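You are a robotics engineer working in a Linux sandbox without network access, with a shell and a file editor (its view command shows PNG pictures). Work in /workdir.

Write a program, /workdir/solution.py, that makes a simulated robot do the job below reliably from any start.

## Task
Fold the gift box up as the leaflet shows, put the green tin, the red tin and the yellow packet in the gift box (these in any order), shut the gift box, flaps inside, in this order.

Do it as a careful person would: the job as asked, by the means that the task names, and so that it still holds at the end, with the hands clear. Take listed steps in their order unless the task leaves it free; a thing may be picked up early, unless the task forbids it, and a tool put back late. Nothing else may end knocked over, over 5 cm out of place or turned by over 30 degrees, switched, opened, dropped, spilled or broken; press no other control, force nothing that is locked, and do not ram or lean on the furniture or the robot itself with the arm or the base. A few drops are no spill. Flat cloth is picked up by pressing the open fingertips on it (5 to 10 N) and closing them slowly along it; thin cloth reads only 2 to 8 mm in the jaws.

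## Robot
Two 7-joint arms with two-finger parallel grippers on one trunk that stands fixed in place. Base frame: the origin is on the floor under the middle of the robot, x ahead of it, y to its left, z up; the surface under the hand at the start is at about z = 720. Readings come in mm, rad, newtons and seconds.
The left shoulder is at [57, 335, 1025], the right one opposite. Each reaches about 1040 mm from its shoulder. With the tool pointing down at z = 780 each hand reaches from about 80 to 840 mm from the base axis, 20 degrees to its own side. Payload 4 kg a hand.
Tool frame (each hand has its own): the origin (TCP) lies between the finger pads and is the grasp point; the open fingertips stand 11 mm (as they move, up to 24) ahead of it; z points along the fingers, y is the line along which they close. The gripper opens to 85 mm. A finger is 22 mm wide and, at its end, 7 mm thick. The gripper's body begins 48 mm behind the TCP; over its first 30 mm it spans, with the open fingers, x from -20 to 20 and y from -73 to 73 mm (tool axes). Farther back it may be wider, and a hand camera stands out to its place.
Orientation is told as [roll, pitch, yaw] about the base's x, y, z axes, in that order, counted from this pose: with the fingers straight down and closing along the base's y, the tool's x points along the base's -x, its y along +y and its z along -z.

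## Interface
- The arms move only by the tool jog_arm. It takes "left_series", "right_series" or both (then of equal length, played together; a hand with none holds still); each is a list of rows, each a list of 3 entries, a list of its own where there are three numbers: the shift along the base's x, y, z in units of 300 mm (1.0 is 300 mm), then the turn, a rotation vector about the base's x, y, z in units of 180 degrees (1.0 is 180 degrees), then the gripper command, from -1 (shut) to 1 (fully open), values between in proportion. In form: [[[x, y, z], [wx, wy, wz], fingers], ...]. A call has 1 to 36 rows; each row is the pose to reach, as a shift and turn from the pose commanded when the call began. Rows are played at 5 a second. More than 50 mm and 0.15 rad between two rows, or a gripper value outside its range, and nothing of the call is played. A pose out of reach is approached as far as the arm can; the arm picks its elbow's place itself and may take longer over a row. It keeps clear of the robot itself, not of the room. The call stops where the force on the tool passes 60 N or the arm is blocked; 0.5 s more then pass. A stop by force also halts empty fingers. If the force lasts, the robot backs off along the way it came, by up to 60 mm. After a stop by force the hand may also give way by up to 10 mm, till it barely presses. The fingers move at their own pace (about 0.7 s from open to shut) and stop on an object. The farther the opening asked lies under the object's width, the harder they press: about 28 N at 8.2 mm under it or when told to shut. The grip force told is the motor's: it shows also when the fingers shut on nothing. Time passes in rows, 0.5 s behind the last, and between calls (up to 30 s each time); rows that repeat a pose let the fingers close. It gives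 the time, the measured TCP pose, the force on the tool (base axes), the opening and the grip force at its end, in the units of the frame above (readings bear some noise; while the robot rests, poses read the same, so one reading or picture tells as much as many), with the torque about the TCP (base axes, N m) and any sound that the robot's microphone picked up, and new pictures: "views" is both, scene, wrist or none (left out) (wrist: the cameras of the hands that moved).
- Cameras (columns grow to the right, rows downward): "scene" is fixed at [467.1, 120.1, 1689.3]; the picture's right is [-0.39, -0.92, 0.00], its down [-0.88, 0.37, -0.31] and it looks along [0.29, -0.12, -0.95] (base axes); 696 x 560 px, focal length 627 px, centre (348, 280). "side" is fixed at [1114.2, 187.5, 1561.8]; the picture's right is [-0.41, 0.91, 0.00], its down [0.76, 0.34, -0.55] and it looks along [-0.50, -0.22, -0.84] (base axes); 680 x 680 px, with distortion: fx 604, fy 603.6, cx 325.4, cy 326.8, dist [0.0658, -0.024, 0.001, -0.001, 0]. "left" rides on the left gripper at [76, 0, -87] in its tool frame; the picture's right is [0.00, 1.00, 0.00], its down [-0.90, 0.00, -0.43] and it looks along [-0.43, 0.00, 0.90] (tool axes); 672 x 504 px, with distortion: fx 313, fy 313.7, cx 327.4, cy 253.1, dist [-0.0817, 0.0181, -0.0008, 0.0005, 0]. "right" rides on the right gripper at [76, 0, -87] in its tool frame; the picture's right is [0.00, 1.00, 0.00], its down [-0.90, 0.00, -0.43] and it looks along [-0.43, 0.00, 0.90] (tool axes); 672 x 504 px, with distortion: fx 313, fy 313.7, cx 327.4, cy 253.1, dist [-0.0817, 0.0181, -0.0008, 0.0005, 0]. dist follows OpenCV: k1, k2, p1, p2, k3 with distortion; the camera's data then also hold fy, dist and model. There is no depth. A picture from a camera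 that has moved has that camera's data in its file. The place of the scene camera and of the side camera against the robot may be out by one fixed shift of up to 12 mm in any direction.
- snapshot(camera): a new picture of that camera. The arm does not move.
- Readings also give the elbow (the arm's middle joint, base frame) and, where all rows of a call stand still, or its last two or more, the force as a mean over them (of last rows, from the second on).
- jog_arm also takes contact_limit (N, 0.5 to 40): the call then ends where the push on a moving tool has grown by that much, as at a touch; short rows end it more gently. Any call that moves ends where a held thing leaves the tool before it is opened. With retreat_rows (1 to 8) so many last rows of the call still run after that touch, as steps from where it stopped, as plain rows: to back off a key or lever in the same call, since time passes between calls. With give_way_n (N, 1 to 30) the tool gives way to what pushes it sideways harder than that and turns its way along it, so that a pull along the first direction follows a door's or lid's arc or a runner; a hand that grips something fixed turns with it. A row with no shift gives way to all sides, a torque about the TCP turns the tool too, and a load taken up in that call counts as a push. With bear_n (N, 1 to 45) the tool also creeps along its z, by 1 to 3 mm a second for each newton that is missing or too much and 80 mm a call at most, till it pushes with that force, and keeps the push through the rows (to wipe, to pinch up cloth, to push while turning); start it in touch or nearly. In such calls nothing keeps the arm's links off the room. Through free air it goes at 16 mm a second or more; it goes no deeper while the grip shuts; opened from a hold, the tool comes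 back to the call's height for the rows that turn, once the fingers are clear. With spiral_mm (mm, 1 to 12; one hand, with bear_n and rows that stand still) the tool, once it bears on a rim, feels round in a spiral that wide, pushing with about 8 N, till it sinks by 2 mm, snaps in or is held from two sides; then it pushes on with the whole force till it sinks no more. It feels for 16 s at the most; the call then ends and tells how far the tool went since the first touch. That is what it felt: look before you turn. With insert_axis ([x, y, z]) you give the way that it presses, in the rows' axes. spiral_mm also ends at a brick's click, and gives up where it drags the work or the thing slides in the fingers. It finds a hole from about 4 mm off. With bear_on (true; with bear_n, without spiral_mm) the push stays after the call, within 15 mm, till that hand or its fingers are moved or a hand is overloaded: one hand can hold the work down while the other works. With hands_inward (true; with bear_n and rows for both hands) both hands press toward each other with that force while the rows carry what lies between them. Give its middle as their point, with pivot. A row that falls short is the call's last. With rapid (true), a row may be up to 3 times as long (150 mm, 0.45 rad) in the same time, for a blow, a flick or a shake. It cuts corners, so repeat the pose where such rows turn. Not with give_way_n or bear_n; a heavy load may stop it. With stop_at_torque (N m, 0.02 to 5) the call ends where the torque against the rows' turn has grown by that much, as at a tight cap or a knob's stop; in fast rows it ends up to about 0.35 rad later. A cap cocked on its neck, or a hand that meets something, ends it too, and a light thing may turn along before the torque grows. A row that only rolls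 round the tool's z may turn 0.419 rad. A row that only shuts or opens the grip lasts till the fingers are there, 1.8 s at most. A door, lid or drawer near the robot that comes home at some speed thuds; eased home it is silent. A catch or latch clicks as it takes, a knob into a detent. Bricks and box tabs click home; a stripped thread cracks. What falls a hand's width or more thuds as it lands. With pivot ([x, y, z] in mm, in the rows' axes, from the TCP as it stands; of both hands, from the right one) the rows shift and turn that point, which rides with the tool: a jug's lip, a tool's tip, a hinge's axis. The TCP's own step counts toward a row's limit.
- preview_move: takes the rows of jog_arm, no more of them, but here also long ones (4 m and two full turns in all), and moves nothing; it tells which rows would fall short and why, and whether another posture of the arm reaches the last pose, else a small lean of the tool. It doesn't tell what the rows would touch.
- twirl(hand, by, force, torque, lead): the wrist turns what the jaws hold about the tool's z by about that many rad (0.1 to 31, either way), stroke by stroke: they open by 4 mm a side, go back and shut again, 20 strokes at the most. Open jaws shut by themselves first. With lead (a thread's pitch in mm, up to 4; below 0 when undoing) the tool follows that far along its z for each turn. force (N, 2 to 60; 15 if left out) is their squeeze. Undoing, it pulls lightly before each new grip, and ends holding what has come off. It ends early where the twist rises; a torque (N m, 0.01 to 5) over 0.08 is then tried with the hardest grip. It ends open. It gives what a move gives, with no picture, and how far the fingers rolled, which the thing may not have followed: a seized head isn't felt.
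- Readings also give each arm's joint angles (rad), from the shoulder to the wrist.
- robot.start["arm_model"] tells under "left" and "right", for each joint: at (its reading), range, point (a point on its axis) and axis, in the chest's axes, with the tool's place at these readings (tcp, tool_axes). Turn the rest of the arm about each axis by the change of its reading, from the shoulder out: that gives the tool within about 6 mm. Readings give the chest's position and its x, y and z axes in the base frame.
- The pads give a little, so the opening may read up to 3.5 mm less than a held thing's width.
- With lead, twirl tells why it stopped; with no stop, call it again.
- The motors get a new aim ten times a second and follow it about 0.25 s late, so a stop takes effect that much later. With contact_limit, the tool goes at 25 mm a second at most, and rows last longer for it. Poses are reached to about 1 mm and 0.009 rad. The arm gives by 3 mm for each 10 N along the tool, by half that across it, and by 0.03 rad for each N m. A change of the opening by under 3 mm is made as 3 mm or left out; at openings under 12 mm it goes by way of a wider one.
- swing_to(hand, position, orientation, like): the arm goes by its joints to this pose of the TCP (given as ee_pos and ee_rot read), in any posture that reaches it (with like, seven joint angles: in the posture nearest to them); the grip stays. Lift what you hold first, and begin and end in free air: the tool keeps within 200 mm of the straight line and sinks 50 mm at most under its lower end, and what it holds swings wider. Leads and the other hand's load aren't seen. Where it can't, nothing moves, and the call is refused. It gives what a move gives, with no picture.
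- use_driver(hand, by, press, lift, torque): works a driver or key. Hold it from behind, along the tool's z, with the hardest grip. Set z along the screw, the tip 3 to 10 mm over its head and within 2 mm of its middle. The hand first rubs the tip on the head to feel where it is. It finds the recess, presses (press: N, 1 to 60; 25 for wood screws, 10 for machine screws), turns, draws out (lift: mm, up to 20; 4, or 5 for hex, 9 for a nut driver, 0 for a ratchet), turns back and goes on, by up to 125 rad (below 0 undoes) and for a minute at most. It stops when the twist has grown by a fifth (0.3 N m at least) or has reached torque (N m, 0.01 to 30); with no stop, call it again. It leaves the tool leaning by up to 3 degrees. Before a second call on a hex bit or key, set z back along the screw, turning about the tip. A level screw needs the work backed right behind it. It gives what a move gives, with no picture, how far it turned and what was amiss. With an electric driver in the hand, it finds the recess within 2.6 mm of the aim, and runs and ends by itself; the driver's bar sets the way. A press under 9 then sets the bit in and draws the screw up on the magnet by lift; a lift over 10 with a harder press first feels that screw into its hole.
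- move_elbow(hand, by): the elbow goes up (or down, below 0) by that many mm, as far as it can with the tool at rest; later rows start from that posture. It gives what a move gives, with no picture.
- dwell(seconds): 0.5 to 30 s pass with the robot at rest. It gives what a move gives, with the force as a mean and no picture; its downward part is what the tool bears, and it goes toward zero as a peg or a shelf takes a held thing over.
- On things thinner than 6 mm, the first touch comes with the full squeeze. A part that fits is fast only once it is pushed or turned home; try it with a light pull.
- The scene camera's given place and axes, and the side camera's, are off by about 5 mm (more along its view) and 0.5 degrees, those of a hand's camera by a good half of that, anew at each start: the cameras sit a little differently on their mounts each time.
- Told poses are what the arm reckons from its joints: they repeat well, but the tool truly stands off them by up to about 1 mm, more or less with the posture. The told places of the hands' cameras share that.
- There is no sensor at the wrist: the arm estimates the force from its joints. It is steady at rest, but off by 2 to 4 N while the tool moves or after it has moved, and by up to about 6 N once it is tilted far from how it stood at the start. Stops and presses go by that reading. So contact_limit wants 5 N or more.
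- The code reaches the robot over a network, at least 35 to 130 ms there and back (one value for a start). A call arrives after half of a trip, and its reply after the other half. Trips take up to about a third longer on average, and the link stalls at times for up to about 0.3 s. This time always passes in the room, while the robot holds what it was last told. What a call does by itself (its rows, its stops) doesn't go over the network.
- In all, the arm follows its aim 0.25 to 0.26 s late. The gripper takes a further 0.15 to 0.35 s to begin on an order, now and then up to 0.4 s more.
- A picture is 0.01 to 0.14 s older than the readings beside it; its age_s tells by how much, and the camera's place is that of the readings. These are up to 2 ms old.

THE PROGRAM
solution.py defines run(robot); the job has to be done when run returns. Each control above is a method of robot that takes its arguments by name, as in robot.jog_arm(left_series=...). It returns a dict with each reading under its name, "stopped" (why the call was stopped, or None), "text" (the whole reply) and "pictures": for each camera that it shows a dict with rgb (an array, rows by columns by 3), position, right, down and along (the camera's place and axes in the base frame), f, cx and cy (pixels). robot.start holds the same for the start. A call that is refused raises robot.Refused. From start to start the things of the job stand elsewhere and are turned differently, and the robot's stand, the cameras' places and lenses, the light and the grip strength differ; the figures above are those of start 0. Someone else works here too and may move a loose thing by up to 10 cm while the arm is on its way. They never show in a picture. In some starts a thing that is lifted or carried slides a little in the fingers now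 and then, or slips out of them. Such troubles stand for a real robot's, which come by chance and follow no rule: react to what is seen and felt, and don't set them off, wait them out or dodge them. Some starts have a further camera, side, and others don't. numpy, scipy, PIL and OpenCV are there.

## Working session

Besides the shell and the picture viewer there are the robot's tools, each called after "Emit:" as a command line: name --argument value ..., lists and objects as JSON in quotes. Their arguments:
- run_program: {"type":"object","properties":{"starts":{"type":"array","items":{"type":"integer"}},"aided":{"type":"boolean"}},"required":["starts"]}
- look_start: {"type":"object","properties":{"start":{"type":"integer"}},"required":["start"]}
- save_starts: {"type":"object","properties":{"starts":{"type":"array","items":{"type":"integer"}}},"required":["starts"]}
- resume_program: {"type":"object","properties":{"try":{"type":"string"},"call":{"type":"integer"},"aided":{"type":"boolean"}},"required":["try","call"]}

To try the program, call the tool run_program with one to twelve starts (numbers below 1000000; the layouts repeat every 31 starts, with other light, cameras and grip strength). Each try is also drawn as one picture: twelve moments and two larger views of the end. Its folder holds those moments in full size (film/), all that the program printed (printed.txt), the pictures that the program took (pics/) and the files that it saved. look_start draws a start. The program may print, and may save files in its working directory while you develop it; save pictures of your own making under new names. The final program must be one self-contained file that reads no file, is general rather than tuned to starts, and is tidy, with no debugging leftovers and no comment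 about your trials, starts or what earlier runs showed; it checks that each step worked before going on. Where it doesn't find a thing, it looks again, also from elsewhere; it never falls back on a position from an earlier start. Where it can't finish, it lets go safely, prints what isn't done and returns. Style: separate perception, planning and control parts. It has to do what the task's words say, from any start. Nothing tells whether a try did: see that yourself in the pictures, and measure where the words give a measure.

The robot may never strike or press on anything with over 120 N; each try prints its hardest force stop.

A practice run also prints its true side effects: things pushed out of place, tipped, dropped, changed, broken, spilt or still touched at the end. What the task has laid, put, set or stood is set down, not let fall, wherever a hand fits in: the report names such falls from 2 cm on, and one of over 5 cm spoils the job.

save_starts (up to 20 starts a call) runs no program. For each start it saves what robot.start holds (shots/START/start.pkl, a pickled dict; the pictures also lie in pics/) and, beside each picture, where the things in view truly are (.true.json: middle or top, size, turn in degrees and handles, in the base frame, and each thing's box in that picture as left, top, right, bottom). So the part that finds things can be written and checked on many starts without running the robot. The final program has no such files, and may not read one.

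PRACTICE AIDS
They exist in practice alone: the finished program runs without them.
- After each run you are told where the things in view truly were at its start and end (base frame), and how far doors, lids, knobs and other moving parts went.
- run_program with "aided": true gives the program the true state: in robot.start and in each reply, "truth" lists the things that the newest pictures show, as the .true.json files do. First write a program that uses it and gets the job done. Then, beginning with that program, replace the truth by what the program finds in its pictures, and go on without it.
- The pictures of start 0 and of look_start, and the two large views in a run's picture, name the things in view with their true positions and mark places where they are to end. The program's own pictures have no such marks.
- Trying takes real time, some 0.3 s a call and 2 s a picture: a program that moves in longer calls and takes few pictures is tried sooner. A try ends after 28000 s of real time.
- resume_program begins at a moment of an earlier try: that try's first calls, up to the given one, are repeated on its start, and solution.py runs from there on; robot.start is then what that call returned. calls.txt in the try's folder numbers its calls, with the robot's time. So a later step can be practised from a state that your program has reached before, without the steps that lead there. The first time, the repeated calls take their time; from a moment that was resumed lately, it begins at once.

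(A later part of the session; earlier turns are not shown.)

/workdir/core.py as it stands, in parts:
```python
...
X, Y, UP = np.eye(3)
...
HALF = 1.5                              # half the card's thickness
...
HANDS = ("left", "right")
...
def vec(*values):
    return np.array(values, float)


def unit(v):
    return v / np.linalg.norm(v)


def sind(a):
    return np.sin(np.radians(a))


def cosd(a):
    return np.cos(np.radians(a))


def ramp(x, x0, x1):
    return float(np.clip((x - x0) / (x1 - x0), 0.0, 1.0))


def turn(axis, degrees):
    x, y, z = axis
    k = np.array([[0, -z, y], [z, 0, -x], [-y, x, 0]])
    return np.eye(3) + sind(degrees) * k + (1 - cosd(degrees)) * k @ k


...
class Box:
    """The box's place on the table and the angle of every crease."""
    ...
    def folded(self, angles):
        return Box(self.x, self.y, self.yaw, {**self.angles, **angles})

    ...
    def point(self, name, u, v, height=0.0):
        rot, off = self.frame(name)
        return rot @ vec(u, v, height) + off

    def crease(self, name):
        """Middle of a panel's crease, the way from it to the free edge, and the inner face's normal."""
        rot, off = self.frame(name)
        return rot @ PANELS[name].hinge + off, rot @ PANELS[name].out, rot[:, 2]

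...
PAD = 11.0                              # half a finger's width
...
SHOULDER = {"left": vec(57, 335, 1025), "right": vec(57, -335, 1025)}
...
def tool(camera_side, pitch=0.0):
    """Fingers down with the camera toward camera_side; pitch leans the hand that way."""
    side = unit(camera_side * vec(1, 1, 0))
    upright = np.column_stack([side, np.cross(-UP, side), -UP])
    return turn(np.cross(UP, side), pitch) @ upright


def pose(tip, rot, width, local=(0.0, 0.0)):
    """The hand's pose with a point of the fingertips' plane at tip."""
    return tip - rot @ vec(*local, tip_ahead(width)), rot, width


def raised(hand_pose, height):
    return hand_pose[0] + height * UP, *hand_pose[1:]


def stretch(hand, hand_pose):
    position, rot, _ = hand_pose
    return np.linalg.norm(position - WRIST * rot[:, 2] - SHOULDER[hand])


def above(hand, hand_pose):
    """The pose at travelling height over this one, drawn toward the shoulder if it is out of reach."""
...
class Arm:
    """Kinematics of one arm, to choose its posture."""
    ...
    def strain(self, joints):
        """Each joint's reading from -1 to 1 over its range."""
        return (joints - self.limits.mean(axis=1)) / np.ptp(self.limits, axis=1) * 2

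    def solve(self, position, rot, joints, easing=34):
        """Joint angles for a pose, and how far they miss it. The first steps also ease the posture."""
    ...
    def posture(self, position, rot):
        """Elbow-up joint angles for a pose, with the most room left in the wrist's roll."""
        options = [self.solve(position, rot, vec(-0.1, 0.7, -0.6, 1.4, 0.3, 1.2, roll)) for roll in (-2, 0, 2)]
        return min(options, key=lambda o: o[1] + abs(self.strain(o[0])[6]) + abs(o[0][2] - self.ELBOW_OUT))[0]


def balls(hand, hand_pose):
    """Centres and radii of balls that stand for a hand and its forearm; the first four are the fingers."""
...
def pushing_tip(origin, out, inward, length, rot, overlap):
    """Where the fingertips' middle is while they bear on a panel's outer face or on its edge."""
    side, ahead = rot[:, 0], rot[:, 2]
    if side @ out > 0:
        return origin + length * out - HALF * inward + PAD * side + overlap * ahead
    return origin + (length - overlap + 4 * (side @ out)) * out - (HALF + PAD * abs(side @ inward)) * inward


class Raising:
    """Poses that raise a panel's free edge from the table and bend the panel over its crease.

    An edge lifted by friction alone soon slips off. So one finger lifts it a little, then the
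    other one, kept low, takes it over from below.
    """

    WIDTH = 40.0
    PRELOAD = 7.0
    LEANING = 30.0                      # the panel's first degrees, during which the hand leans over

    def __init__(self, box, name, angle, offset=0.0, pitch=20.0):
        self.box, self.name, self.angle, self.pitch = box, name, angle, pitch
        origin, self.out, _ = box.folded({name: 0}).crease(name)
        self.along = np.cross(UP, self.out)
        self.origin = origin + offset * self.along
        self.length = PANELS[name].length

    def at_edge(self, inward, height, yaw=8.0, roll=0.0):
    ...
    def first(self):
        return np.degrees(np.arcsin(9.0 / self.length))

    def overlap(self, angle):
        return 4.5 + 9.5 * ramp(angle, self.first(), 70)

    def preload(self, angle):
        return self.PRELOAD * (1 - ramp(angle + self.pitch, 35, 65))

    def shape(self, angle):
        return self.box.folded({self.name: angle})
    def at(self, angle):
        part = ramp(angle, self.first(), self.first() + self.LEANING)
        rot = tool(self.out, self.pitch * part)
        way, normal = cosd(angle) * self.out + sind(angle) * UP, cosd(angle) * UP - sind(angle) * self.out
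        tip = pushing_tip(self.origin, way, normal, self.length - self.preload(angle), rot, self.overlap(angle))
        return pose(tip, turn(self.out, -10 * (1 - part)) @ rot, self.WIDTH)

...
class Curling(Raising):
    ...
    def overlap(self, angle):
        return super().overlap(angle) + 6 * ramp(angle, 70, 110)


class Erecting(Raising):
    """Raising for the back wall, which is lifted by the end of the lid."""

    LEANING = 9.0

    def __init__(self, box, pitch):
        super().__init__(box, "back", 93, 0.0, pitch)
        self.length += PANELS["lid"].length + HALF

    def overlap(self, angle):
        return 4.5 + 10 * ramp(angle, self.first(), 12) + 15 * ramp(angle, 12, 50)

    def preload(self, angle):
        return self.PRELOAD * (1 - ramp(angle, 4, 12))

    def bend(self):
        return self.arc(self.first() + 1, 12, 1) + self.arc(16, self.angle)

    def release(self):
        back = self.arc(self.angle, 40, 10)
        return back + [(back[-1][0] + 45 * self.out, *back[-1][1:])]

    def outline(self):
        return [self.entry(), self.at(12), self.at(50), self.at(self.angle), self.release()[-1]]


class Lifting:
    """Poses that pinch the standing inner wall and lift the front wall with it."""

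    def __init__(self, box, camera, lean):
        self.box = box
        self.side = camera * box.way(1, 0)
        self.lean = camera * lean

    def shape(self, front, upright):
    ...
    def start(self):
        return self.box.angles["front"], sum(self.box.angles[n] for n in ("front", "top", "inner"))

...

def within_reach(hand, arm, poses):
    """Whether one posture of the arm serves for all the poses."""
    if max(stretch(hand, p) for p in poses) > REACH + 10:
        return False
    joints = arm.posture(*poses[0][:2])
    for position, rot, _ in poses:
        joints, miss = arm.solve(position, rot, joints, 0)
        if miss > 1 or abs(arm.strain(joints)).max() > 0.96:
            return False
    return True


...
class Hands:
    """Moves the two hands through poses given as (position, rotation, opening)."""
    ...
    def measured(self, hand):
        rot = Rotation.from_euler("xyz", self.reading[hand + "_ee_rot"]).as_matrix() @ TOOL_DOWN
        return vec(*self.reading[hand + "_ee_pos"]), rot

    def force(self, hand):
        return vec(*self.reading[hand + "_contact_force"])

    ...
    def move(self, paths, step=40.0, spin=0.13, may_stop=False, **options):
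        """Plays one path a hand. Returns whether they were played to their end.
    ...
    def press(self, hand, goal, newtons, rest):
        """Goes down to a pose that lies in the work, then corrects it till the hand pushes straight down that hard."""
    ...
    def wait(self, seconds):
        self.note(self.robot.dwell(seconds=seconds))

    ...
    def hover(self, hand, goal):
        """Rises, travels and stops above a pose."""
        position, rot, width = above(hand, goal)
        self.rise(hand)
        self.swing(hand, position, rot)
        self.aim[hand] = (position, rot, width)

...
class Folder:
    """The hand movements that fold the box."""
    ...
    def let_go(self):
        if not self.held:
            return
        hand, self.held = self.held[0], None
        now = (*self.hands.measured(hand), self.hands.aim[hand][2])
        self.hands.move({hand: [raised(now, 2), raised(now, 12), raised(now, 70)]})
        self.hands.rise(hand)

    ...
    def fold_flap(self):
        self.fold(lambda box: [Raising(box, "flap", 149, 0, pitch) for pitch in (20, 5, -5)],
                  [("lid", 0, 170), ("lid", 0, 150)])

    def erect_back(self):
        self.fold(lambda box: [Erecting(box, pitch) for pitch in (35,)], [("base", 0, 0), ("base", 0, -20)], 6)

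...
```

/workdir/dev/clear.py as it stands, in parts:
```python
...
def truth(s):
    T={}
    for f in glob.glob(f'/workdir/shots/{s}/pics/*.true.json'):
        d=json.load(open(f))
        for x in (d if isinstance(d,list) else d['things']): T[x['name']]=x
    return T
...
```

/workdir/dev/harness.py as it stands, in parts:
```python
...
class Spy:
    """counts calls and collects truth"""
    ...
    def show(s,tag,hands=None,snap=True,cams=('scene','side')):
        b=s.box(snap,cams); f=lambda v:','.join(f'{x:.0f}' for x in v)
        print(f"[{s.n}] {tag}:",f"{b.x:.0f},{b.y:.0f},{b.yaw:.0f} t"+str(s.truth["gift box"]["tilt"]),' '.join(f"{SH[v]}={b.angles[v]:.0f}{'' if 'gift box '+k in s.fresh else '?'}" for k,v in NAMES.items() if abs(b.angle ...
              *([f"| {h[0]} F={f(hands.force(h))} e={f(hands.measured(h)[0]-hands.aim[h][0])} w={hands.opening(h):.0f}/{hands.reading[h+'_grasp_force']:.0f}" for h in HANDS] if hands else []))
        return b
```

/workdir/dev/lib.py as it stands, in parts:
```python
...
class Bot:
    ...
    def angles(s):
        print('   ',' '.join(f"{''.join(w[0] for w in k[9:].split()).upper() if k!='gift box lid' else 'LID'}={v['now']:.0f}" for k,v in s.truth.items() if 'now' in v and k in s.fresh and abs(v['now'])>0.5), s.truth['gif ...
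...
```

```bash
cd /workdir
python - <<'EOF'
s=open('core.py').read()
s=s.replace('Raising(box, "flap", 149, 0, pitch)','Raising(box, "flap", 100, 0, pitch)')
# undo the generalisation that only Erecting needed
s=s.replace('''    LEANING = 30.0                      # the panel's first degrees, during which the hand leans over
''','').replace("self.first() + self.LEANING","self.first() + 30")
s=s.replace('''        tip = pushing_tip(self.origin, way, normal, self.length - self.preload(angle), rot, self.overlap(angle))
''','''        length = self.length - self.PRELOAD * (1 - ramp(angle + self.pitch, 35, 65))
        tip = pushing_tip(self.origin, way, normal, length, rot, self.overlap(angle))
''').replace('''    def preload(self, angle):
        return self.PRELOAD * (1 - ramp(angle + self.pitch, 35, 65))

''','')
a=s.index("class Erecting(Raising):"); b=s.index("class Lifting:")
s=s[:a]+s[b:]
s=s.replace('''def within_reach(''','''def on_face(box, name, depth, rot, width):
    """The pose in which the fingertips bear on a panel's outer face, so far from its crease."""
    origin, way, normal = box.crease(name)
    return pose(origin + depth * way - (HALF + PAD * abs(rot[:, 0] @ normal)) * normal, rot, width)


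class Erecting:
    """Poses that lift the lid by its overhanging flap till the back wall stands."""

    def __init__(self, box):
        self.box = box
        self.out = box.way(0, 1)
        self.rot = tool(self.out, 35)

    def shape(self, back):
        give = ramp(back, 0, 12)
        return self.box.folded({"back": back, "lid": 9 * give, "flap": self.box.angles["flap"] + 8 * give})

    def at(self, back, gap=0.0):
        position, rot, width = on_face(self.shape(back), "flap", 18, self.rot, 40)
        return position + gap * self.out, rot, width

    def entry(self):
        return self.at(0, 35)

    def bend(self):
        return [self.at(0, 5), self.at(0, -2)] + [self.at(back) for back in (2, 4, 7, 10, *range(15, 91, 5))]

    def release(self):
        return [self.at(back) for back in range(85, 34, -10)] + [self.at(35, 60)]

    def outline(self):
        return [self.entry(), self.at(45), self.at(90), self.at(35, 60)]

    def shapes(self):
        return [self.shape(back) for back in (45, 90)]


class Shutting:
    """Poses that shut the lid. The right hand brings it over, and backs the box while the left one tucks the flap in."""

    FLAP = 27.0                         # how far from its crease the flap is pushed

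    def __init__(self, box, swing):
        self.box, self.swing = box, swing
        self.front = tool(box.way(0, -1), 25)

    def shape(self, lid, flap=None):
        return self.box.folded({"back": 90, "lid": lid, "flap": flap or self.box.angles["flap"]})

    def behind(self, upper, lower):
        """The right hand with one fingertip at each of two points."""
        side = self.box.way(-1, 0)
        ahead = np.cross(unit(lower - upper), self.box.way(1, 0))
        rot = np.column_stack([side, np.cross(ahead, side), ahead])
        rot = turn(rot[:, 1], self.swing) @ rot
        return pose((upper + lower) / 2, rot, np.linalg.norm(upper - lower))

    def under(self, back, depth, width, gap=0.0):
        """The upper finger alone on the lid, which is still in line with the back wall."""
        upper = self.box.folded({"back": back, "lid": 0}).point("lid", 0, 129.5 + depth, -HALF - 7) + gap * self.box.way(0, 1)
        return self.behind(upper, upper + width * (sind(25) * self.box.way(0, 1) - cosd(25) * UP))

    def astride(self, lid):
        """One finger on the lid and one behind the back wall."""
        shape = self.shape(lid)
        upper = shape.point("lid", 0, 129.5 + 48, -HALF)
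        lower = shape.point("back", 0, 76.5 + 35, -HALF - 14 * (1 - ramp(lid, 5, 40)))
        return self.behind(upper, lower)

    def on_wall(self):
        """The left hand's fingertips on the front wall's top."""
        return pose(self.box.point("base", 0, -71, 58), self.front, 0, (-PAD, 0))

    def on_flap(self, lid, flap, gap=0.0):
        position, rot, width = on_face(self.shape(lid, flap), "flap", self.FLAP, self.front, 0)
        return position - gap * rot[:, 2], rot, width

    def on_lid(self, lid, gap=0.0):
        return raised(on_face(self.shape(lid), "lid", 118, self.front, 0), gap)


def within_reach(''')
s=s.replace('[Erecting(box, pitch) for pitch in (35,)]','[Erecting(box)]')
open('core.py','w').write(s)
EOF
cat > dev/t6.py <<'EOF'
import sys,time; sys.path.insert(0,'/workdir/dev')
from clear import *
np.set_printoptions(precision=2,suppress=True,linewidth=150)
st=start(26); arms={h:Arm(st,h) for h in HANDS}
print(arms['right'].limits.T)
for x,y in ((474,-110),(530,-60),(590,-115)):
  box=Box(x,y,180,{'near side':89,'far side':88,'front':90,'top':90,'inner':90,'back':40,'flap':59})
  for sw in (0,15,30,-15):
      S=Shutting(box,sw); hand='right'; arm=arms[hand]
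      K=[S.under(38,125,12,50)]+[S.under(b,np.interp(b,(40,90),(125,70)),np.interp(b,(50,90),(12,50))) for b in range(40,91,5)]+[S.astride(a) for a in range(10,91,5)]
      K=[above(hand,K[0])]+K
      q=arm.posture(*K[0][:2]); Q=[]
      for p,R,w in K: q,m=arm.solve(p,R,q,0); Q.append(arm.strain(q))
      print(x,y,sw,round(max(stretch(hand,p) for p in K)),within_reach(hand,arm,K),np.abs(Q).max(0), min((balls(hand,k)[0][:,2]-balls(hand,k)[1]).min() for k in K)-720)
print(S.astride(50),Shutting(box,15).astride(50))
EOF
python dev/t6.py
cat > solution.py <<'EOF'
import sys; sys.path.insert(0,'/workdir/dev')
from harness import *
def run(robot):
    spy=Spy(robot,297); hands=Hands(spy); f=Folder(hands,lambda: spy.box())
    p,R,w=hands.aim['left']; hands.aim['left']=(p-vec(4,-9,27),R,0); f.held=('left',None)
    f.report=lambda tag: spy.show(str(tag),hands)
    try:
        f.let_go(); f.fold_flap(); spy.show('flap')
        f.verbose=4
        f.erect_back(); f.let_go(); spy.show('erect')
    except Trouble as e: print('TROUBLE',e,[hands.arms[h].strain(vec(*hands.reading[h+'_joint angles'])).round(2) for h in HANDS])
EOF
```

```text
[[-3.05 -2.2  -3.05  0.03 -3.05 -2.04 -3.05]
 [ 3.05  2.2   3.05  2.53  3.05  2.04  3.05]]
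474 -110 0 550 True [0.36 0.63 0.25 0.54 0.16 0.69 0.27] 20.390548734740378
474 -110 15 481 True [0.41 0.66 0.31 0.76 0.37 0.55 0.38] 19.93564838772511
474 -110 30 408 False [0.45 0.89 0.51 0.96 0.4  0.69 0.57] 18.179929563985183
474 -110 -15 613 True [0.3  0.64 0.25 0.3  0.1  0.83 0.21] 19.93564838772511
530 -60 0 565 True [0.31 0.64 0.26 0.39 0.17 0.66 0.26] 20.390548734740378
530 -60 15 489 True [0.35 0.67 0.31 0.62 0.36 0.51 0.38] 19.93564838772511
530 -60 30 411 False [0.39 0.68 0.34 0.82 0.99 0.39 0.89] 18.179929563985183
530 -60 -15 635 True [0.25 0.65 0.25 0.18 0.12 0.82 0.19] 19.93564838772511
590 -115 0 645 True [0.28 0.65 0.25 0.23 0.14 0.77 0.22] 20.390548734740378
590 -115 15 570 True [0.34 0.65 0.27 0.46 0.22 0.59 0.31] 19.93564838772511
590 -115 30 491 True [0.38 0.77 0.46 0.66 0.38 0.47 0.53] 18.179929563985183
590 -115 -15 714 True [0.23 0.69 0.26 0.64 0.09 0.96 0.16] 19.93564838772511
(array([ 594.75, -188.55,  792.1 ]), array([[ 0.97, -0.  , -0.26],
       [ 0.21, -0.6 ,  0.77],
       [-0.15, -0.8 , -0.58]]), np.float64(62.38606611281333)) (array([ 585.25, -188.55,  792.1 ]), array([[ 0.97, -0.  ,  0.26],
       [-0.21, -0.6 ,  0.77],
       [ 0.15, -0.8 , -0.58]]), np.float64(62.38606611281333))
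```

Emit:
resume_program --try "040_start26" --call 297 --aided true

```text
start 26: the program ran to its end; ended at 749 s after 66 calls; force stops 0; side effects: none; picture: runs/045_start26/film.png
truly, at the start (base frame, mm): gift box middle [486.0, -71.0, 721.0], turned 175.0 degrees; green tin middle [678.0, 298.0, 735.0], turned -55.0 degrees; gift box inside top [486.0, -72.0, 723.0], turned 175.0 degrees; red tin middle [600.0, 244.0, 735.0], turned -55.0 degrees; yellow packet middle [518.0, 187.0, 735.0], turned -55.0 degrees; narrow parts board middle [596.0, 241.0, 723.0], turned -55.0 degrees; gift box left side middle [599.0, -81.0, 721.0], turned to -0.0 degrees (shut 90.0, open 0.0); gift box back wall middle [477.0, -174.0, 721.0], turned to -0.0 degrees (shut 90.0, open 0.0); gift box left back ear middle [590.0, -183.0, 721.0], turned to 0.0 degrees (shut 90.0, open 0.0); gift box front wall middle [496.0, 32.0, 721.0], turned to -0.0 degrees (shut 90.0, open 0.0); gift box inner wall middle [501.0, 91.0, 721.0], turned to -0.0 degrees (shut 90.0, open 0.0); gift box left front ear middle [608.0, 21.0, 721.0], turned to -0.0 degrees (shut 90.0, open 0.0); gift box right side middle [374.0, -60.0, 721.0], turned to -0.0 degrees (shut 90.0, open 0.0); gift box lid middle [468.0, -271.0, 721.0], turned to 0.0 degrees (shut 90.0, open 0.0); gift box right back ear middle [365.0, -162.0, 721.0], turned to 0.0 degrees (shut 90.0, open 0.0); gift box left lid wing middle [569.0, -284.0, 721.0], turned to 0.0 degrees (shut 90.0, open 0.0)
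truly, at the end (base frame, mm): gift box middle [475.0, -110.0, 721.0], turned -178.0 degrees; green tin middle [678.0, 298.0, 735.0], turned -55.0 degrees; gift box inside top [475.0, -111.0, 723.0], turned -178.0 degrees; red tin middle [600.0, 244.0, 735.0], turned -55.0 degrees; yellow packet middle [518.0, 187.0, 735.0], turned -55.0 degrees; gift box lid flap middle [483.0, -342.0, 860.0], turned to 57.3 degrees (shut 90.0, open 0.0); gift box wall top middle [472.0, -36.0, 775.0], turned to 88.0 degrees (shut 90.0, open 0.0); gift box lid middle [481.0, -286.0, 796.0], turned to 0.0 degrees (shut 90.0, open 0.0); gift box inner wall middle [472.0, -40.0, 749.0], turned to 91.2 degrees (shut 90.0, open 0.0); gift box front wall middle [472.0, -33.0, 748.0], turned to 89.5 degrees (shut 90.0, open 0.0); gift box right lid wing middle [401.0, -280.0, 814.0], turned to 97.1 degrees (shut 90.0, open 0.0); gift box left lid wing middle [561.0, -274.0, 814.0], turned to 95.8 degrees (shut 90.0, open 0.0); gift box right side middle [388.0, -113.0, 748.0], turned to 89.8 degrees (shut 90.0, open 0.0); gift box right front ear middle [415.0, -39.0, 748.0], turned to 89.6 degrees (shut 90.0, open 0.0); gift box left side middle [561.0, -106.0, 748.0], turned to 89.8 degrees (shut 90.0, open 0.0); gift box left front ear middle [529.0, -34.0, 748.0], turned to 89.6 degrees (shut 90.0, open 0.0)
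truly, parts that move: gift box left side turns from 90 (shut) to 0 (open) degrees: -0 at the start, -0 to 89.9 on the way, 89.8 at the end; gift box back wall turns from 90 (shut) to 0 (open) degrees: -0 at the start, -0.1 to 83.5 on the way, 36.4 at the end; gift box left back ear turns from 90 (shut) to 0 (open) degrees: 0 at the start, 0 to 90.2 on the way, 90.1 at the end; gift box front wall turns from 90 (shut) to 0 (open) degrees: -0 at the start, -0 to 89.5 on the way, 89.5 at the end; gift box inner wall turns from 90 (shut) to 0 (open) degrees: -0 at the start, -0 to 91.3 on the way, 91.2 at the end; gift box left front ear turns from 90 (shut) to 0 (open) degrees: -0 at the start, -0 to 89.6 on the way, 89.6 at the end; gift box right side turns from 90 (shut) to 0 (open) degrees: -0 at the start, -0 to 89.8 on the way, 89.8 at the end; gift box lid turns from 90 (shut) to 0 (open) degrees: 0 at the start, -0.1 to 13.3 on the way, 0 at the end
share 50 (0, 'right') [ 479. -275.  749.] lean 10.0
push 12.2
[318] bent: 475,-110,-178 t0 top=88 inner=91 flap=98 NW=97 FW=96 | l F=-0,3,30 e=7,-7,27 w=0/14 | r F=1,-4,-1 e=0,-1,-0 w=39/0
[322] flap: 475,-110,-178 t0 top=88 inner=91 flap=57 NW=97 FW=96
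share 50 (0, 'right') [ 474. -102.  750.] lean 20.0
[339] 0: 475,-110,-178 t0 front=89 top=88 inner=91 lid=3 flap=60 NW=97? FW=96? | l F=1,2,32 e=7,-6,21 w=0/14 | r F=1,-1,0 e=-0,-1,0 w=39/0
[342] 4: 475,-110,-178 t0 front=89 top=88 inner=91 back=17 lid=3? flap=65 NW=97? FW=96? | l F=1,2,32 e=7,-6,21 w=0/14 | r F=1,-2,0 e=-0,0,0 w=39/0
[345] 8: 475,-110,-178 t0 front=89 top=88 inner=91 back=35 lid=13 flap=69 NW=97? FW=96? | l F=1,2,32 e=7,-6,21 w=0/14 | r F=2,-1,-0 e=-0,0,-0 w=39/0
[348] 12: 475,-110,-178 t0 front=89 top=88 inner=91 back=54 lid=13 flap=72 NW=97 FW=96? | l F=1,1,31 e=7,-6,21 w=0/14 | r F=1,-1,2 e=-0,-0,0 w=39/0
[351] 16: 475,-110,-178 t0 front=89 top=88 inner=91 back=73 lid=13 flap=78 NW=97 FW=96? | l F=1,2,32 e=7,-6,21 w=0/14 | r F=2,-0,2 e=0,-0,0 w=39/0
[354] 20: 475,-110,-178 t0 front=89 top=88 inner=91 back=83 lid=13 flap=79 NW=97? FW=96? | l F=1,2,32 e=7,-6,21 w=0/14 | r F=1,-0,4 e=-0,-1,0 w=40/0
[357] bent: 475,-110,-178 t0 front=89 top=88 inner=91 back=84 lid=12 flap=79 NW=97? FW=96? | l F=1,2,32 e=7,-6,21 w=0/14 | r F=0,-0,5 e=0,-1,0 w=40/0
[363] erect: 475,-110,-178 t0 front=90 top=88 inner=91 back=36? flap=57 NW=97 FW=96
```

```bash
cd /workdir; cat > solution.py <<'EOF'
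import sys; sys.path.insert(0,'/workdir/dev')
from harness import *
def run(robot):
    spy=Spy(robot,363); hands=Hands(spy); f=Folder(hands,lambda: spy.box())
    show=lambda tag: spy.show(str(tag),hands)
    try:
        box=spy.box(); box.angles['back']=36
        S=Shutting(box,0)
        touch=S.on_wall()
        hands.hover('left',touch)
        hands.move({'left':[raised(touch,70),raised(touch,8)]})
        hands.press('left',raised(touch,-12),20,hands.force('left')); show('held')
        entry=S.under(33,125,12,70)
        hands.hover('right',entry)
        hands.move({'right':[entry]+[S.under(b,np.interp(b,(40,90),(125,70)),np.interp(b,(50,90),(12,50))) for b in range(35,91,5)]},spin=0.08); show('up')
        hands.move({'right':[S.astride(a) for a in range(10,31,5)]},spin=0.08); show(30)
        hands.move({'right':[S.astride(a) for a in (35,40,45,50,50)]},spin=0.08); show(50)
        now=(*hands.measured('left'),0); th=box.angles['flap']
        hands.move({'left':[raised(now,2),(now[0]-20*now[1][:,2],*now[1:]),(now[0]-85*now[1][:,2],*now[1:]),S.on_flap(48,th,35),S.on_flap(48,th,5)]}); show('at flap')
        for a,t in ((50,70),(54,85),(59,100),(63,114),(68,116),(73,116),(78,116)):
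            hands.move({'left':[S.on_flap(a,t)]*3,'right':[S.astride(a)]*3}); show((a,t))
        hands.move({'left':[S.on_flap(78,100,0),S.on_flap(78,85,0),S.on_flap(78,85,60)]}); show('L off')
        hands.move({'left':[S.on_lid(78,25),S.on_lid(78),S.on_lid(85),S.on_lid(93),S.on_lid(93)],'right':[S.astride(a) for a in (78,78,78,78,82,88,88)]},step=20); show('home')
        hands.wait(10); show('waited')
        p,R,w=hands.aim['right']
        hands.move({'right':[(p-15*R[:,2],R,w+15),(p-80*R[:,2],R,w+15)]}); show('R off')
        hands.move({'left':[S.on_lid(90),S.on_lid(85),S.on_lid(80,80)]},step=10); show('L off')
        for k in range(3):
            hands.wait(30); show('rest')
    except Trouble as e: print('TROUBLE',e,[hands.arms[h].strain(vec(*hands.reading[h+'_joint angles'])).round(2) for h in HANDS])
EOF
```

```text
(no output)
```

Emit:
resume_program --try "045_start26" --call 363 --aided true

```text
start 26: the program ran to its end; ended at 906 s after 66 calls; force stops 0; side effects: none; picture: runs/046_start26/film.png
truly, at the start (base frame, mm): gift box middle [486.0, -71.0, 721.0], turned 175.0 degrees; green tin middle [678.0, 298.0, 735.0], turned -55.0 degrees; gift box inside top [486.0, -72.0, 723.0], turned 175.0 degrees; red tin middle [600.0, 244.0, 735.0], turned -55.0 degrees; yellow packet middle [518.0, 187.0, 735.0], turned -55.0 degrees; narrow parts board middle [596.0, 241.0, 723.0], turned -55.0 degrees; gift box left side middle [599.0, -81.0, 721.0], turned to -0.0 degrees (shut 90.0, open 0.0); gift box back wall middle [477.0, -174.0, 721.0], turned to -0.0 degrees (shut 90.0, open 0.0); gift box left back ear middle [590.0, -183.0, 721.0], turned to 0.0 degrees (shut 90.0, open 0.0); gift box front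 wall middle [496.0, 32.0, 721.0], turned to -0.0 degrees (shut 90.0, open 0.0); gift box inner wall middle [501.0, 91.0, 721.0], turned to -0.0 degrees (shut 90.0, open 0.0); gift box left front ear middle [608.0, 21.0, 721.0], turned to -0.0 degrees (shut 90.0, open 0.0); gift box right side middle [374.0, -60.0, 721.0], turned to -0.0 degrees (shut 90.0, open 0.0); gift box lid middle [468.0, -271.0, 721.0], turned to 0.0 degrees (shut 90.0, open 0.0); gift box right back ear middle [365.0, -162.0, 721.0], turned to 0.0 degrees (shut 90.0, open 0.0); gift box left lid wing middle [569.0, -284.0, 721.0], turned to 0.0 degrees (shut 90.0, open 0.0)
truly, at the end (base frame, mm): gift box middle [473.0, -107.0, 721.0], turned -178.0 degrees; green tin middle [678.0, 298.0, 735.0], turned -55.0 degrees; gift box inside top [473.0, -108.0, 723.0], turned -178.0 degrees; red tin middle [600.0, 244.0, 735.0], turned -55.0 degrees; yellow packet middle [518.0, 187.0, 735.0], turned -55.0 degrees; gift box back wall middle [476.0, -184.0, 748.0], turned to 87.8 degrees (shut 90.0, open 0.0); gift box lid middle [474.0, -114.0, 771.0], turned to 94.8 degrees (shut 90.0, open 0.0); gift box left back ear middle [533.0, -178.0, 748.0], turned to 89.5 degrees (shut 90.0, open 0.0); gift box wall top middle [470.0, -33.0, 775.0], turned to 88.0 degrees (shut 90.0, open 0.0); gift box inner wall middle [471.0, -37.0, 749.0], turned to 91.2 degrees (shut 90.0, open 0.0); gift box front wall middle [470.0, -30.0, 748.0], turned to 89.5 degrees (shut 90.0, open 0.0); gift box lid flap middle [471.0, -41.0, 746.0], turned to 84.9 degrees (shut 90.0, open 0.0); gift box right lid wing middle [394.0, -114.0, 751.0], turned to 96.4 degrees (shut 90.0, open 0.0); gift box left lid wing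 middle [554.0, -108.0, 751.0], turned to 95.2 degrees (shut 90.0, open 0.0); gift box left front ear middle [528.0, -31.0, 748.0], turned to 89.6 degrees (shut 90.0, open 0.0); gift box right front ear middle [413.0, -35.0, 748.0], turned to 89.6 degrees (shut 90.0, open 0.0)
truly, parts that move: gift box left side turns from 90 (shut) to 0 (open) degrees: -0 at the start, -0 to 89.9 on the way, 89.7 at the end; gift box back wall turns from 90 (shut) to 0 (open) degrees: -0 at the start, -0.1 to 90.5 on the way, 87.8 at the end; gift box left back ear turns from 90 (shut) to 0 (open) degrees: 0 at the start, 0 to 90.2 on the way, 89.5 at the end; gift box front wall turns from 90 (shut) to 0 (open) degrees: -0 at the start, -0 to 90.5 on the way, 89.5 at the end; gift box inner wall turns from 90 (shut) to 0 (open) degrees: -0 at the start, -0 to 91.3 on the way, 91.2 at the end; gift box left front ear turns from 90 (shut) to 0 (open) degrees: -0 at the start, -0 to 90.1 on the way, 89.6 at the end; gift box right side turns from 90 (shut) to 0 (open) degrees: -0 at the start, -0 to 89.8 on the way, 89.7 at the end; gift box lid turns from 90 (shut) to 0 (open) degrees: 0 at the start, -0.1 to 94.8 on the way, 94.8 at the end
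ap: 475,-108,-178 t0 front=90? top=88 inner=91 back=90 lid=46 flap=57 NW=97 FW=96 | l F=-0,2,-0 e=-0,-0,-0 w=0/18 | r F=2,-1,3 e=1,-1,-0 w=63/1
[387] (50, 70): 475,-110,-178 t0 front=90? top=88 inner=91 back=90 lid=49 flap=70 NW=97 FW=96 | l F=-0,2,2 e=-0,0,1 w=0/14 | r F=2,-2,2 e=1,-1,-1 w=63/0
[390] (54, 85): 475,-112,-178 t0 front=90 top=88 inner=91 back=90 lid=54 flap=76 NW=97 FW=96 | l F=0,2,1 e=-0,1,1 w=0/14 | r F=2,-1,2 e=0,-1,0 w=62/1
[393] (59, 100): 475,-112,-178 t0 front=90 top=88 inner=91 back=88 lid=62 flap=84 NW=97 FW=96 | l F=0,4,2 e=-0,1,0 w=0/14 | r F=2,-4,2 e=2,-1,-0 w=62/1
[396] (63, 114): 475,-111,-177 t0 front=90 top=88 inner=91 back=85 lid=70 flap=94 NW=97 FW=96 | l F=1,5,3 e=-0,1,1 w=0/14 | r F=1,-4,2 e=1,-3,-1 w=60/3
[397] STOP stopped in row 3 (right hand): the held thing left the tool; the commanded pose is now the measured one
[399] (68, 116): 475,-113,-178 t0 front=90 top=88 inner=91 back=86 lid=75 flap=93 NW=97 FW=96 | l F=0,5,1 e=0,0,0 w=0/14 | r F=1,-2,2 e=0,0,0 w=60/1
[402] (73, 116): 474,-111,-178 t0 front=90 top=88 inner=91 back=86 lid=79 flap=104 NW=97 FW=95 | l F=1,7,2 e=-1,1,0 w=0/14 | r F=2,-4,-0 e=-0,-2,-0 w=58/3
[405] (78, 116): 475,-112,-178 t0 front=90 top=88 inner=91 back=87 lid=83 flap=106 NW=96 FW=95 | l F=-0,8,6 e=0,1,3 w=0/14 | r F=0,-3,0 e=0,-1,-0 w=58/2
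[408] L off: 474,-107,-178 t0 front=90 top=88 inner=91? back=87 lid=82 flap=93 NW=96 FW=95 | l F=0,0,-1 e=-0,-0,0 w=0/18 | r F=1,1,2 e=-0,1,1 w=57/0
[411] home: 473,-107,-178 t0 front=90 top=88 inner=91 back=88 lid=95 flap=85 NW=96 FW=95 | l F=1,0,2 e=-0,-2,0 w=0/14 | r F=0,-1,1 e=0,0,-1 w=54/0
[414] waited: 473,-107,-178 t0 front=90 top=88 inner=91 back=88 lid=95 flap=85 NW=96 FW=95 | l F=1,1,2 e=0,-1,0 w=0/14 | r F=0,-1,1 e=0,0,-0 w=54/0
[417] R off: 473,-107,-178 t0 front=90 top=88 inner=91 back=88 lid=95 flap=85 NW=96 FW=95 | l F=1,1,2 e=-0,-1,0 w=0/14 | r F=2,1,0 e=-1,0,1 w=69/0
[420] L off: 473,-107,-178 t0 front=90 top=88 inner=91 back=88 lid=95 flap=85 NW=96 FW=95 | l F=0,0,0 e=0,-1,0 w=0/18 | r F=2,1,0 e=-1,1,0 w=69/0
[423] rest: 473,-107,-178 t0 front=90 top=88 inner=91 back=88 lid=95 flap=85 NW=96 FW=95 | l F=0,0,-0 e=-0,-1,0 w=0/18 | r F=2,1,0 e=-1,1,0 w=69/0
[426] rest: 473,-107,-178 t0 front=90 top=88 inner=91 back=88 lid=95 flap=85 NW=96 FW=95 | l F=0,0,0 e=-0,-1,0 w=0/18 | r F=2,1,0 e=-1,1,0 w=69/0
[429] rest: 473,-107,-178 t0 front=90 top=88 inner=91 back=88 lid=95 flap=85 NW=96 FW=95 | l F=0,0,-0 e=-0,-1,0 w=0/18 | r F=2,1,0 e=-1,1,0 w=69/0
```

View /workdir/runs/046_start26/film.png

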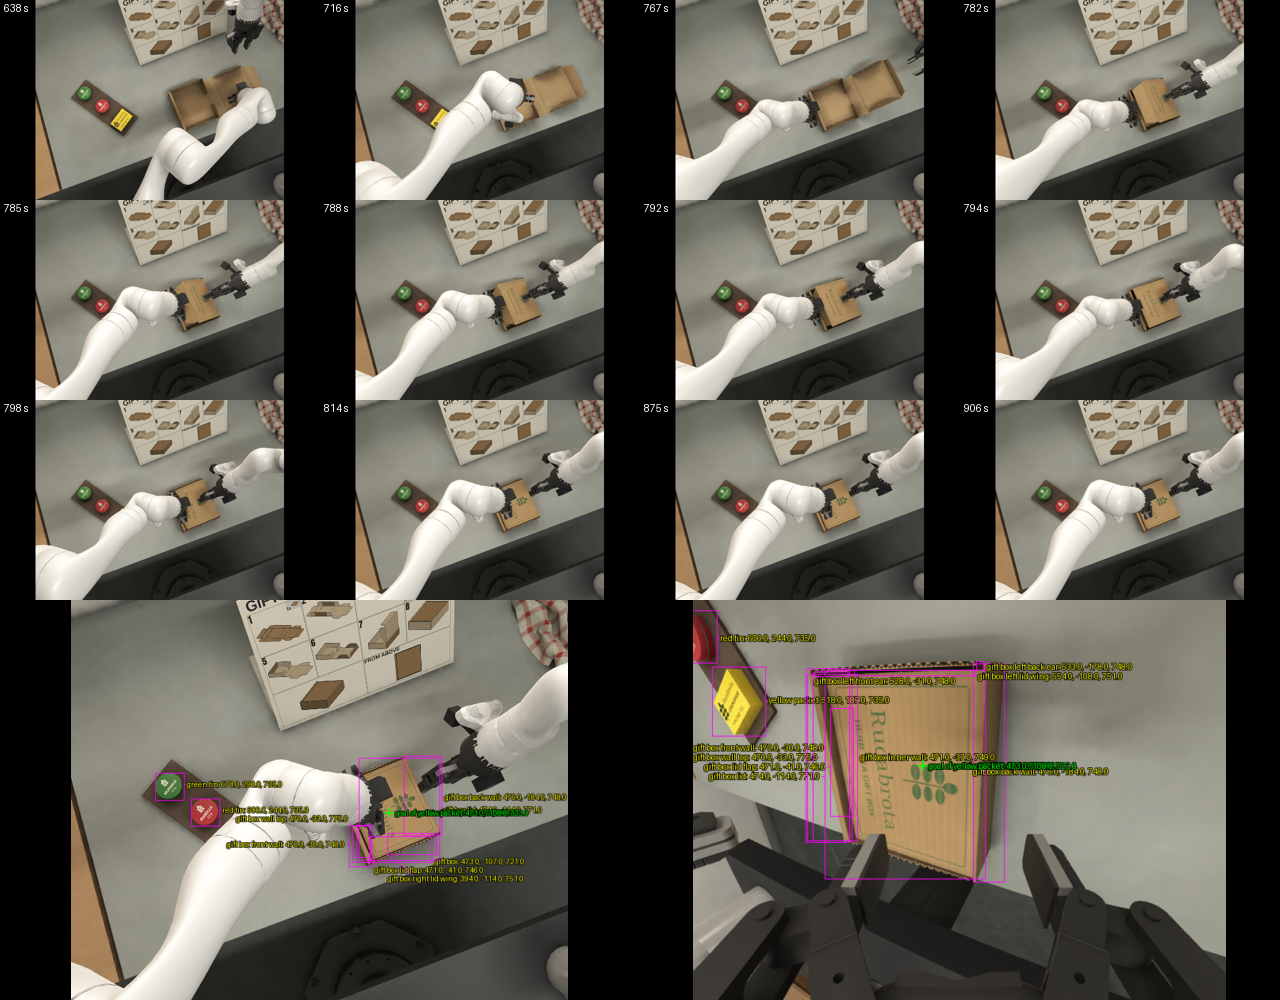

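```bash
cd /workdir
cp solution.py dev/shut_test.py; head -8 runs/046_start26/printed.txt | cut -c1-200
```

```text
[371] held: 475,-110,-178 t0 front=90 top=88 inner=91 flap=57 NW=97 FW=96? | l F=-2,2,19 e=2,-3,11 w=0/14 | r F=0,1,0 e=-0,0,0 w=39/0
[375] up: 475,-110,-178 t0 front=90 top=88 inner=91 back=84 lid=5 flap=57 NW=97 FW=96 | l F=-1,2,18 e=3,-2,10 w=0/14 | r F=2,-0,3 e=0,0,-0 w=50/0
[378] 30: 475,-110,-178 t0 front=90 top=88 inner=91 back=90 lid=27 flap=57? NW=97 FW=96 | l F=-2,2,19 e=3,-2,10 w=0/14 | r F=2,-1,3 e=1,-1,1 w=67/1
[381] 50: 475,-110,-178 t0 front=90 top=88 inner=91 back=90 lid=47 flap=57 NW=97 FW=96 | l F=-3,2,19 e=3,-2,10 w=0/14 | r F=1,-3,2 e=1,-1,-0 w=63/1
[384] at flap: 475,-108,-178 t0 front=90? top=88 inner=91 back=90 lid=46 flap=57 NW=97 FW=96 | l F=-0,2,-0 e=-0,-0,-0 w=0/18 | r F=2,-1,3 e=1,-1,-0 w=63/1
[387] (50, 70): 475,-110,-178 t0 front=90? top=88 inner=91 back=90 lid=49 flap=70 NW=97 FW=96 | l F=-0,2,2 e=-0,0,1 w=0/14 | r F=2,-2,2 e=1,-1,-1 w=63/0
[390] (54, 85): 475,-112,-178 t0 front=90 top=88 inner=91 back=90 lid=54 flap=76 NW=97 FW=96 | l F=0,2,1 e=-0,1,1 w=0/14 | r F=2,-1,2 e=0,-1,0 w=62/1
[393] (59, 100): 475,-112,-178 t0 front=90 top=88 inner=91 back=88 lid=62 flap=84 NW=97 FW=96 | l F=0,4,2 e=-0,1,0 w=0/14 | r F=2,-4,2 e=2,-1,-0 w=62/1
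```

```bash
cd /workdir; sed -n 5,27p dev/clear.py; sed -n 60,68p dev/clear.py; python - <<'EOF'
import sys; sys.path.insert(0,'/workdir/dev')
from clear import *
for s in range(31):
    T=truth(s); out=[]
    for n in ('green tin','red tin','yellow packet'):
        if n not in T: out.append(n[:1]+' ?'); continue
        c=vec(*T[n]['centre']); yaw=T[n]['yaw']
        def need(d):
            for t in range(0,61,5):
                w=vec(c[0],c[1],729)+d*(330*sind(t))+UP*330*cosd(t)
                if np.linalg.norm(w-SHOULDER['left'])<=705: return t
            return 99
        to=unit((SHOULDER['left']-c)*vec(1,1,0))
        if 'tin' in n: out.append(f"{n[0]} {c[0]:.0f},{c[1]:.0f} t{need(to)}")
        else:
            a=turn(UP,yaw)@X; b=turn(UP,yaw)@Y
            out.append(f"{n[0]} {c[0]:.0f},{c[1]:.0f} yaw{yaw:.0f} tx{need(a*np.sign(a@to))} ty{need(b*np.sign(b@to))}")
    print(s,' | '.join(out))
print(T['yellow packet'],T['narrow parts board'])
EOF
```

```text
def boxpts(x,y,z,s=4.):
    g=[np.linspace(a,b,max(2,int(abs(b-a)/s)+2)) for a,b in(x,y,z)]
    P=np.stack(np.meshgrid(*g,indexing='ij'),-1); m=np.zeros(P.shape[:3],bool)
    m[[0,-1]]=m[:,[0,-1]]=m[:,:,[0,-1]]=True
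    return P[m]
@functools.lru_cache(None)
def grip_pts(w):
    a=tip_ahead(w); h=w/2; parts={}
    f=[boxpts((-11,11),(h,h+7),(a-38,a),2.5),boxpts((-11,11),(h+7,h+13),(a-45,a-7),3)]
    l=[]
    for t in np.linspace(0,1,5): 
        y=h+13+15*t; z=a-30-15*t; l.append(boxpts((-13,13),(h+3,y),(z-3,z)))
    ymax=62+11*w/85
    for t in np.linspace(0,1,7):
        y=h+28+(ymax-h-28)*t; z=a-45+(-66-(a-45))*t; l.append(boxpts((-19,19),(y-25,y),(z-4,z),5))
    m=lambda P:np.vstack([P,P*[1,-1,1]])
    parts['finger']=m(np.vstack(f)); parts['link']=m(np.vstack(l))
    parts['body']=np.vstack([boxpts((-20,20),(-40,40),(-78,-48),6),boxpts((-20,20),(-ymax,ymax),(-90,-66),6),boxpts((-55,40),(-42,42),(-150,-82),6)])
    parts['cam']=np.vstack([boxpts((60,97),(-45,45),(-118,-82),6),boxpts((40,70),(-20,20),(-150,-110),6)])
    return parts
def hand_pts(P):
    p,R,w=P
    return {k:v@R.T+p for k,v in grip_pts(round(w)).items()}
def start(s): return pickle.load(open(f'/workdir/shots/{s}/start.pkl','rb'))
def truth(s):
    T={}
    for f in glob.glob(f'/workdir/shots/{s}/pics/*.true.json'):
        d=json.load(open(f))
        for x in (d if isinstance(d,list) else d['things']): T[x['name']]=x
    return T
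def tbox(s):
    b=truth(s)['gift box']; return Box(*b['centre'][:2],b['yaw'])
0 g 710,205 t0 | r 805,195 t10 | y 904,185 yaw84 tx99 ty30
1 g 767,274 t5 | r 735,185 t0 | y 702,91 yaw-20 tx0 ty0
2 g 746,126 t5 | r 653,107 t0 | y 555,88 yaw-79 tx0 ty0
3 g 852,326 t20 | r 761,300 t5 | y 665,272 yaw-74 tx0 ty0
4 g 533,195 t0 | r 610,140 t0 | y 691,81 yaw54 tx0 ty0
5 g 773,210 t5 | r 679,200 t0 | y 579,189 yaw-84 tx0 ty0
6 g 671,138 t0 | r 581,110 t0 | y 485,81 yaw-73 tx0 ty0
7 g 539,143 t0 | r 630,116 t0 | y 726,87 yaw73 tx99 ty5
8 g 465,135 t0 | r 550,91 t0 | y 639,45 yaw63 tx0 ty0
9 g 776,227 t5 | r 700,285 t0 | y 620,345 yaw-127 tx0 ty0
10 g 773,86 t10 | r 678,89 t0 | y 578,93 yaw-92 tx0 ty0
11 g 581,243 t0 | r 676,246 t0 | y 776,251 yaw92 tx99 ty5
12 g 837,119 t20 | r 743,107 t5 | y 644,95 yaw-83 tx0 ty0
13 g 716,78 t5 | r 622,89 t0 | y 522,101 yaw-97 tx0 ty0
14 g 857,224 t20 | r 764,246 t5 | y 667,269 yaw-103 tx0 ty0
15 g 794,195 t10 | r 704,165 t0 | y 609,134 yaw-72 tx0 ty0
16 g 792,77 t15 | r 715,133 t0 | y 634,192 yaw-126 tx0 ty0
17 g 718,247 t0 | r 624,232 t0 | y 525,217 yaw-81 tx0 ty0
18 g 755,111 t10 | r 666,143 t0 | y 572,177 yaw-110 tx0 ty0
19 g 598,138 t0 | r 693,134 t0 | y 793,129 yaw87 tx99 ty15
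20 g 486,196 t0 | r 581,193 t0 | y 681,190 yaw88 tx0 ty0
21 g 520,296 t0 | r 613,281 t0 | y 712,264 yaw80 tx0 ty0
22 g 795,42 t20 | r 700,38 t5 | y 600,35 yaw-88 tx0 ty0
23 g 777,235 t5 | r 683,245 t0 | y 584,257 yaw-96 tx0 ty0
24 g 538,61 t0 | r 633,72 t0 | y 732,83 yaw96 tx10 ty5
25 g 602,118 t0 | r 619,211 t0 | y 637,310 yaw170 tx0 ty0
26 g 678,298 t0 | r 600,244 t0 | y 518,187 yaw-55 tx0 ty0
27 g 609,232 t0 | r 697,196 t0 | y 789,158 yaw68 tx99 ty10
28 g 549,144 t0 | r 644,137 t0 | y 744,129 yaw86 tx15 ty5
29 g 717,206 t0 | r 811,191 t15 | y 909,175 yaw81 tx99 ty30
30 g 708,129 t0 | r 615,147 t0 | y 517,167 yaw-101 tx0 ty0Traceback (most recent call last):
  File "<stdin>", line 19, in <module>
KeyError: 'narrow parts board'
```

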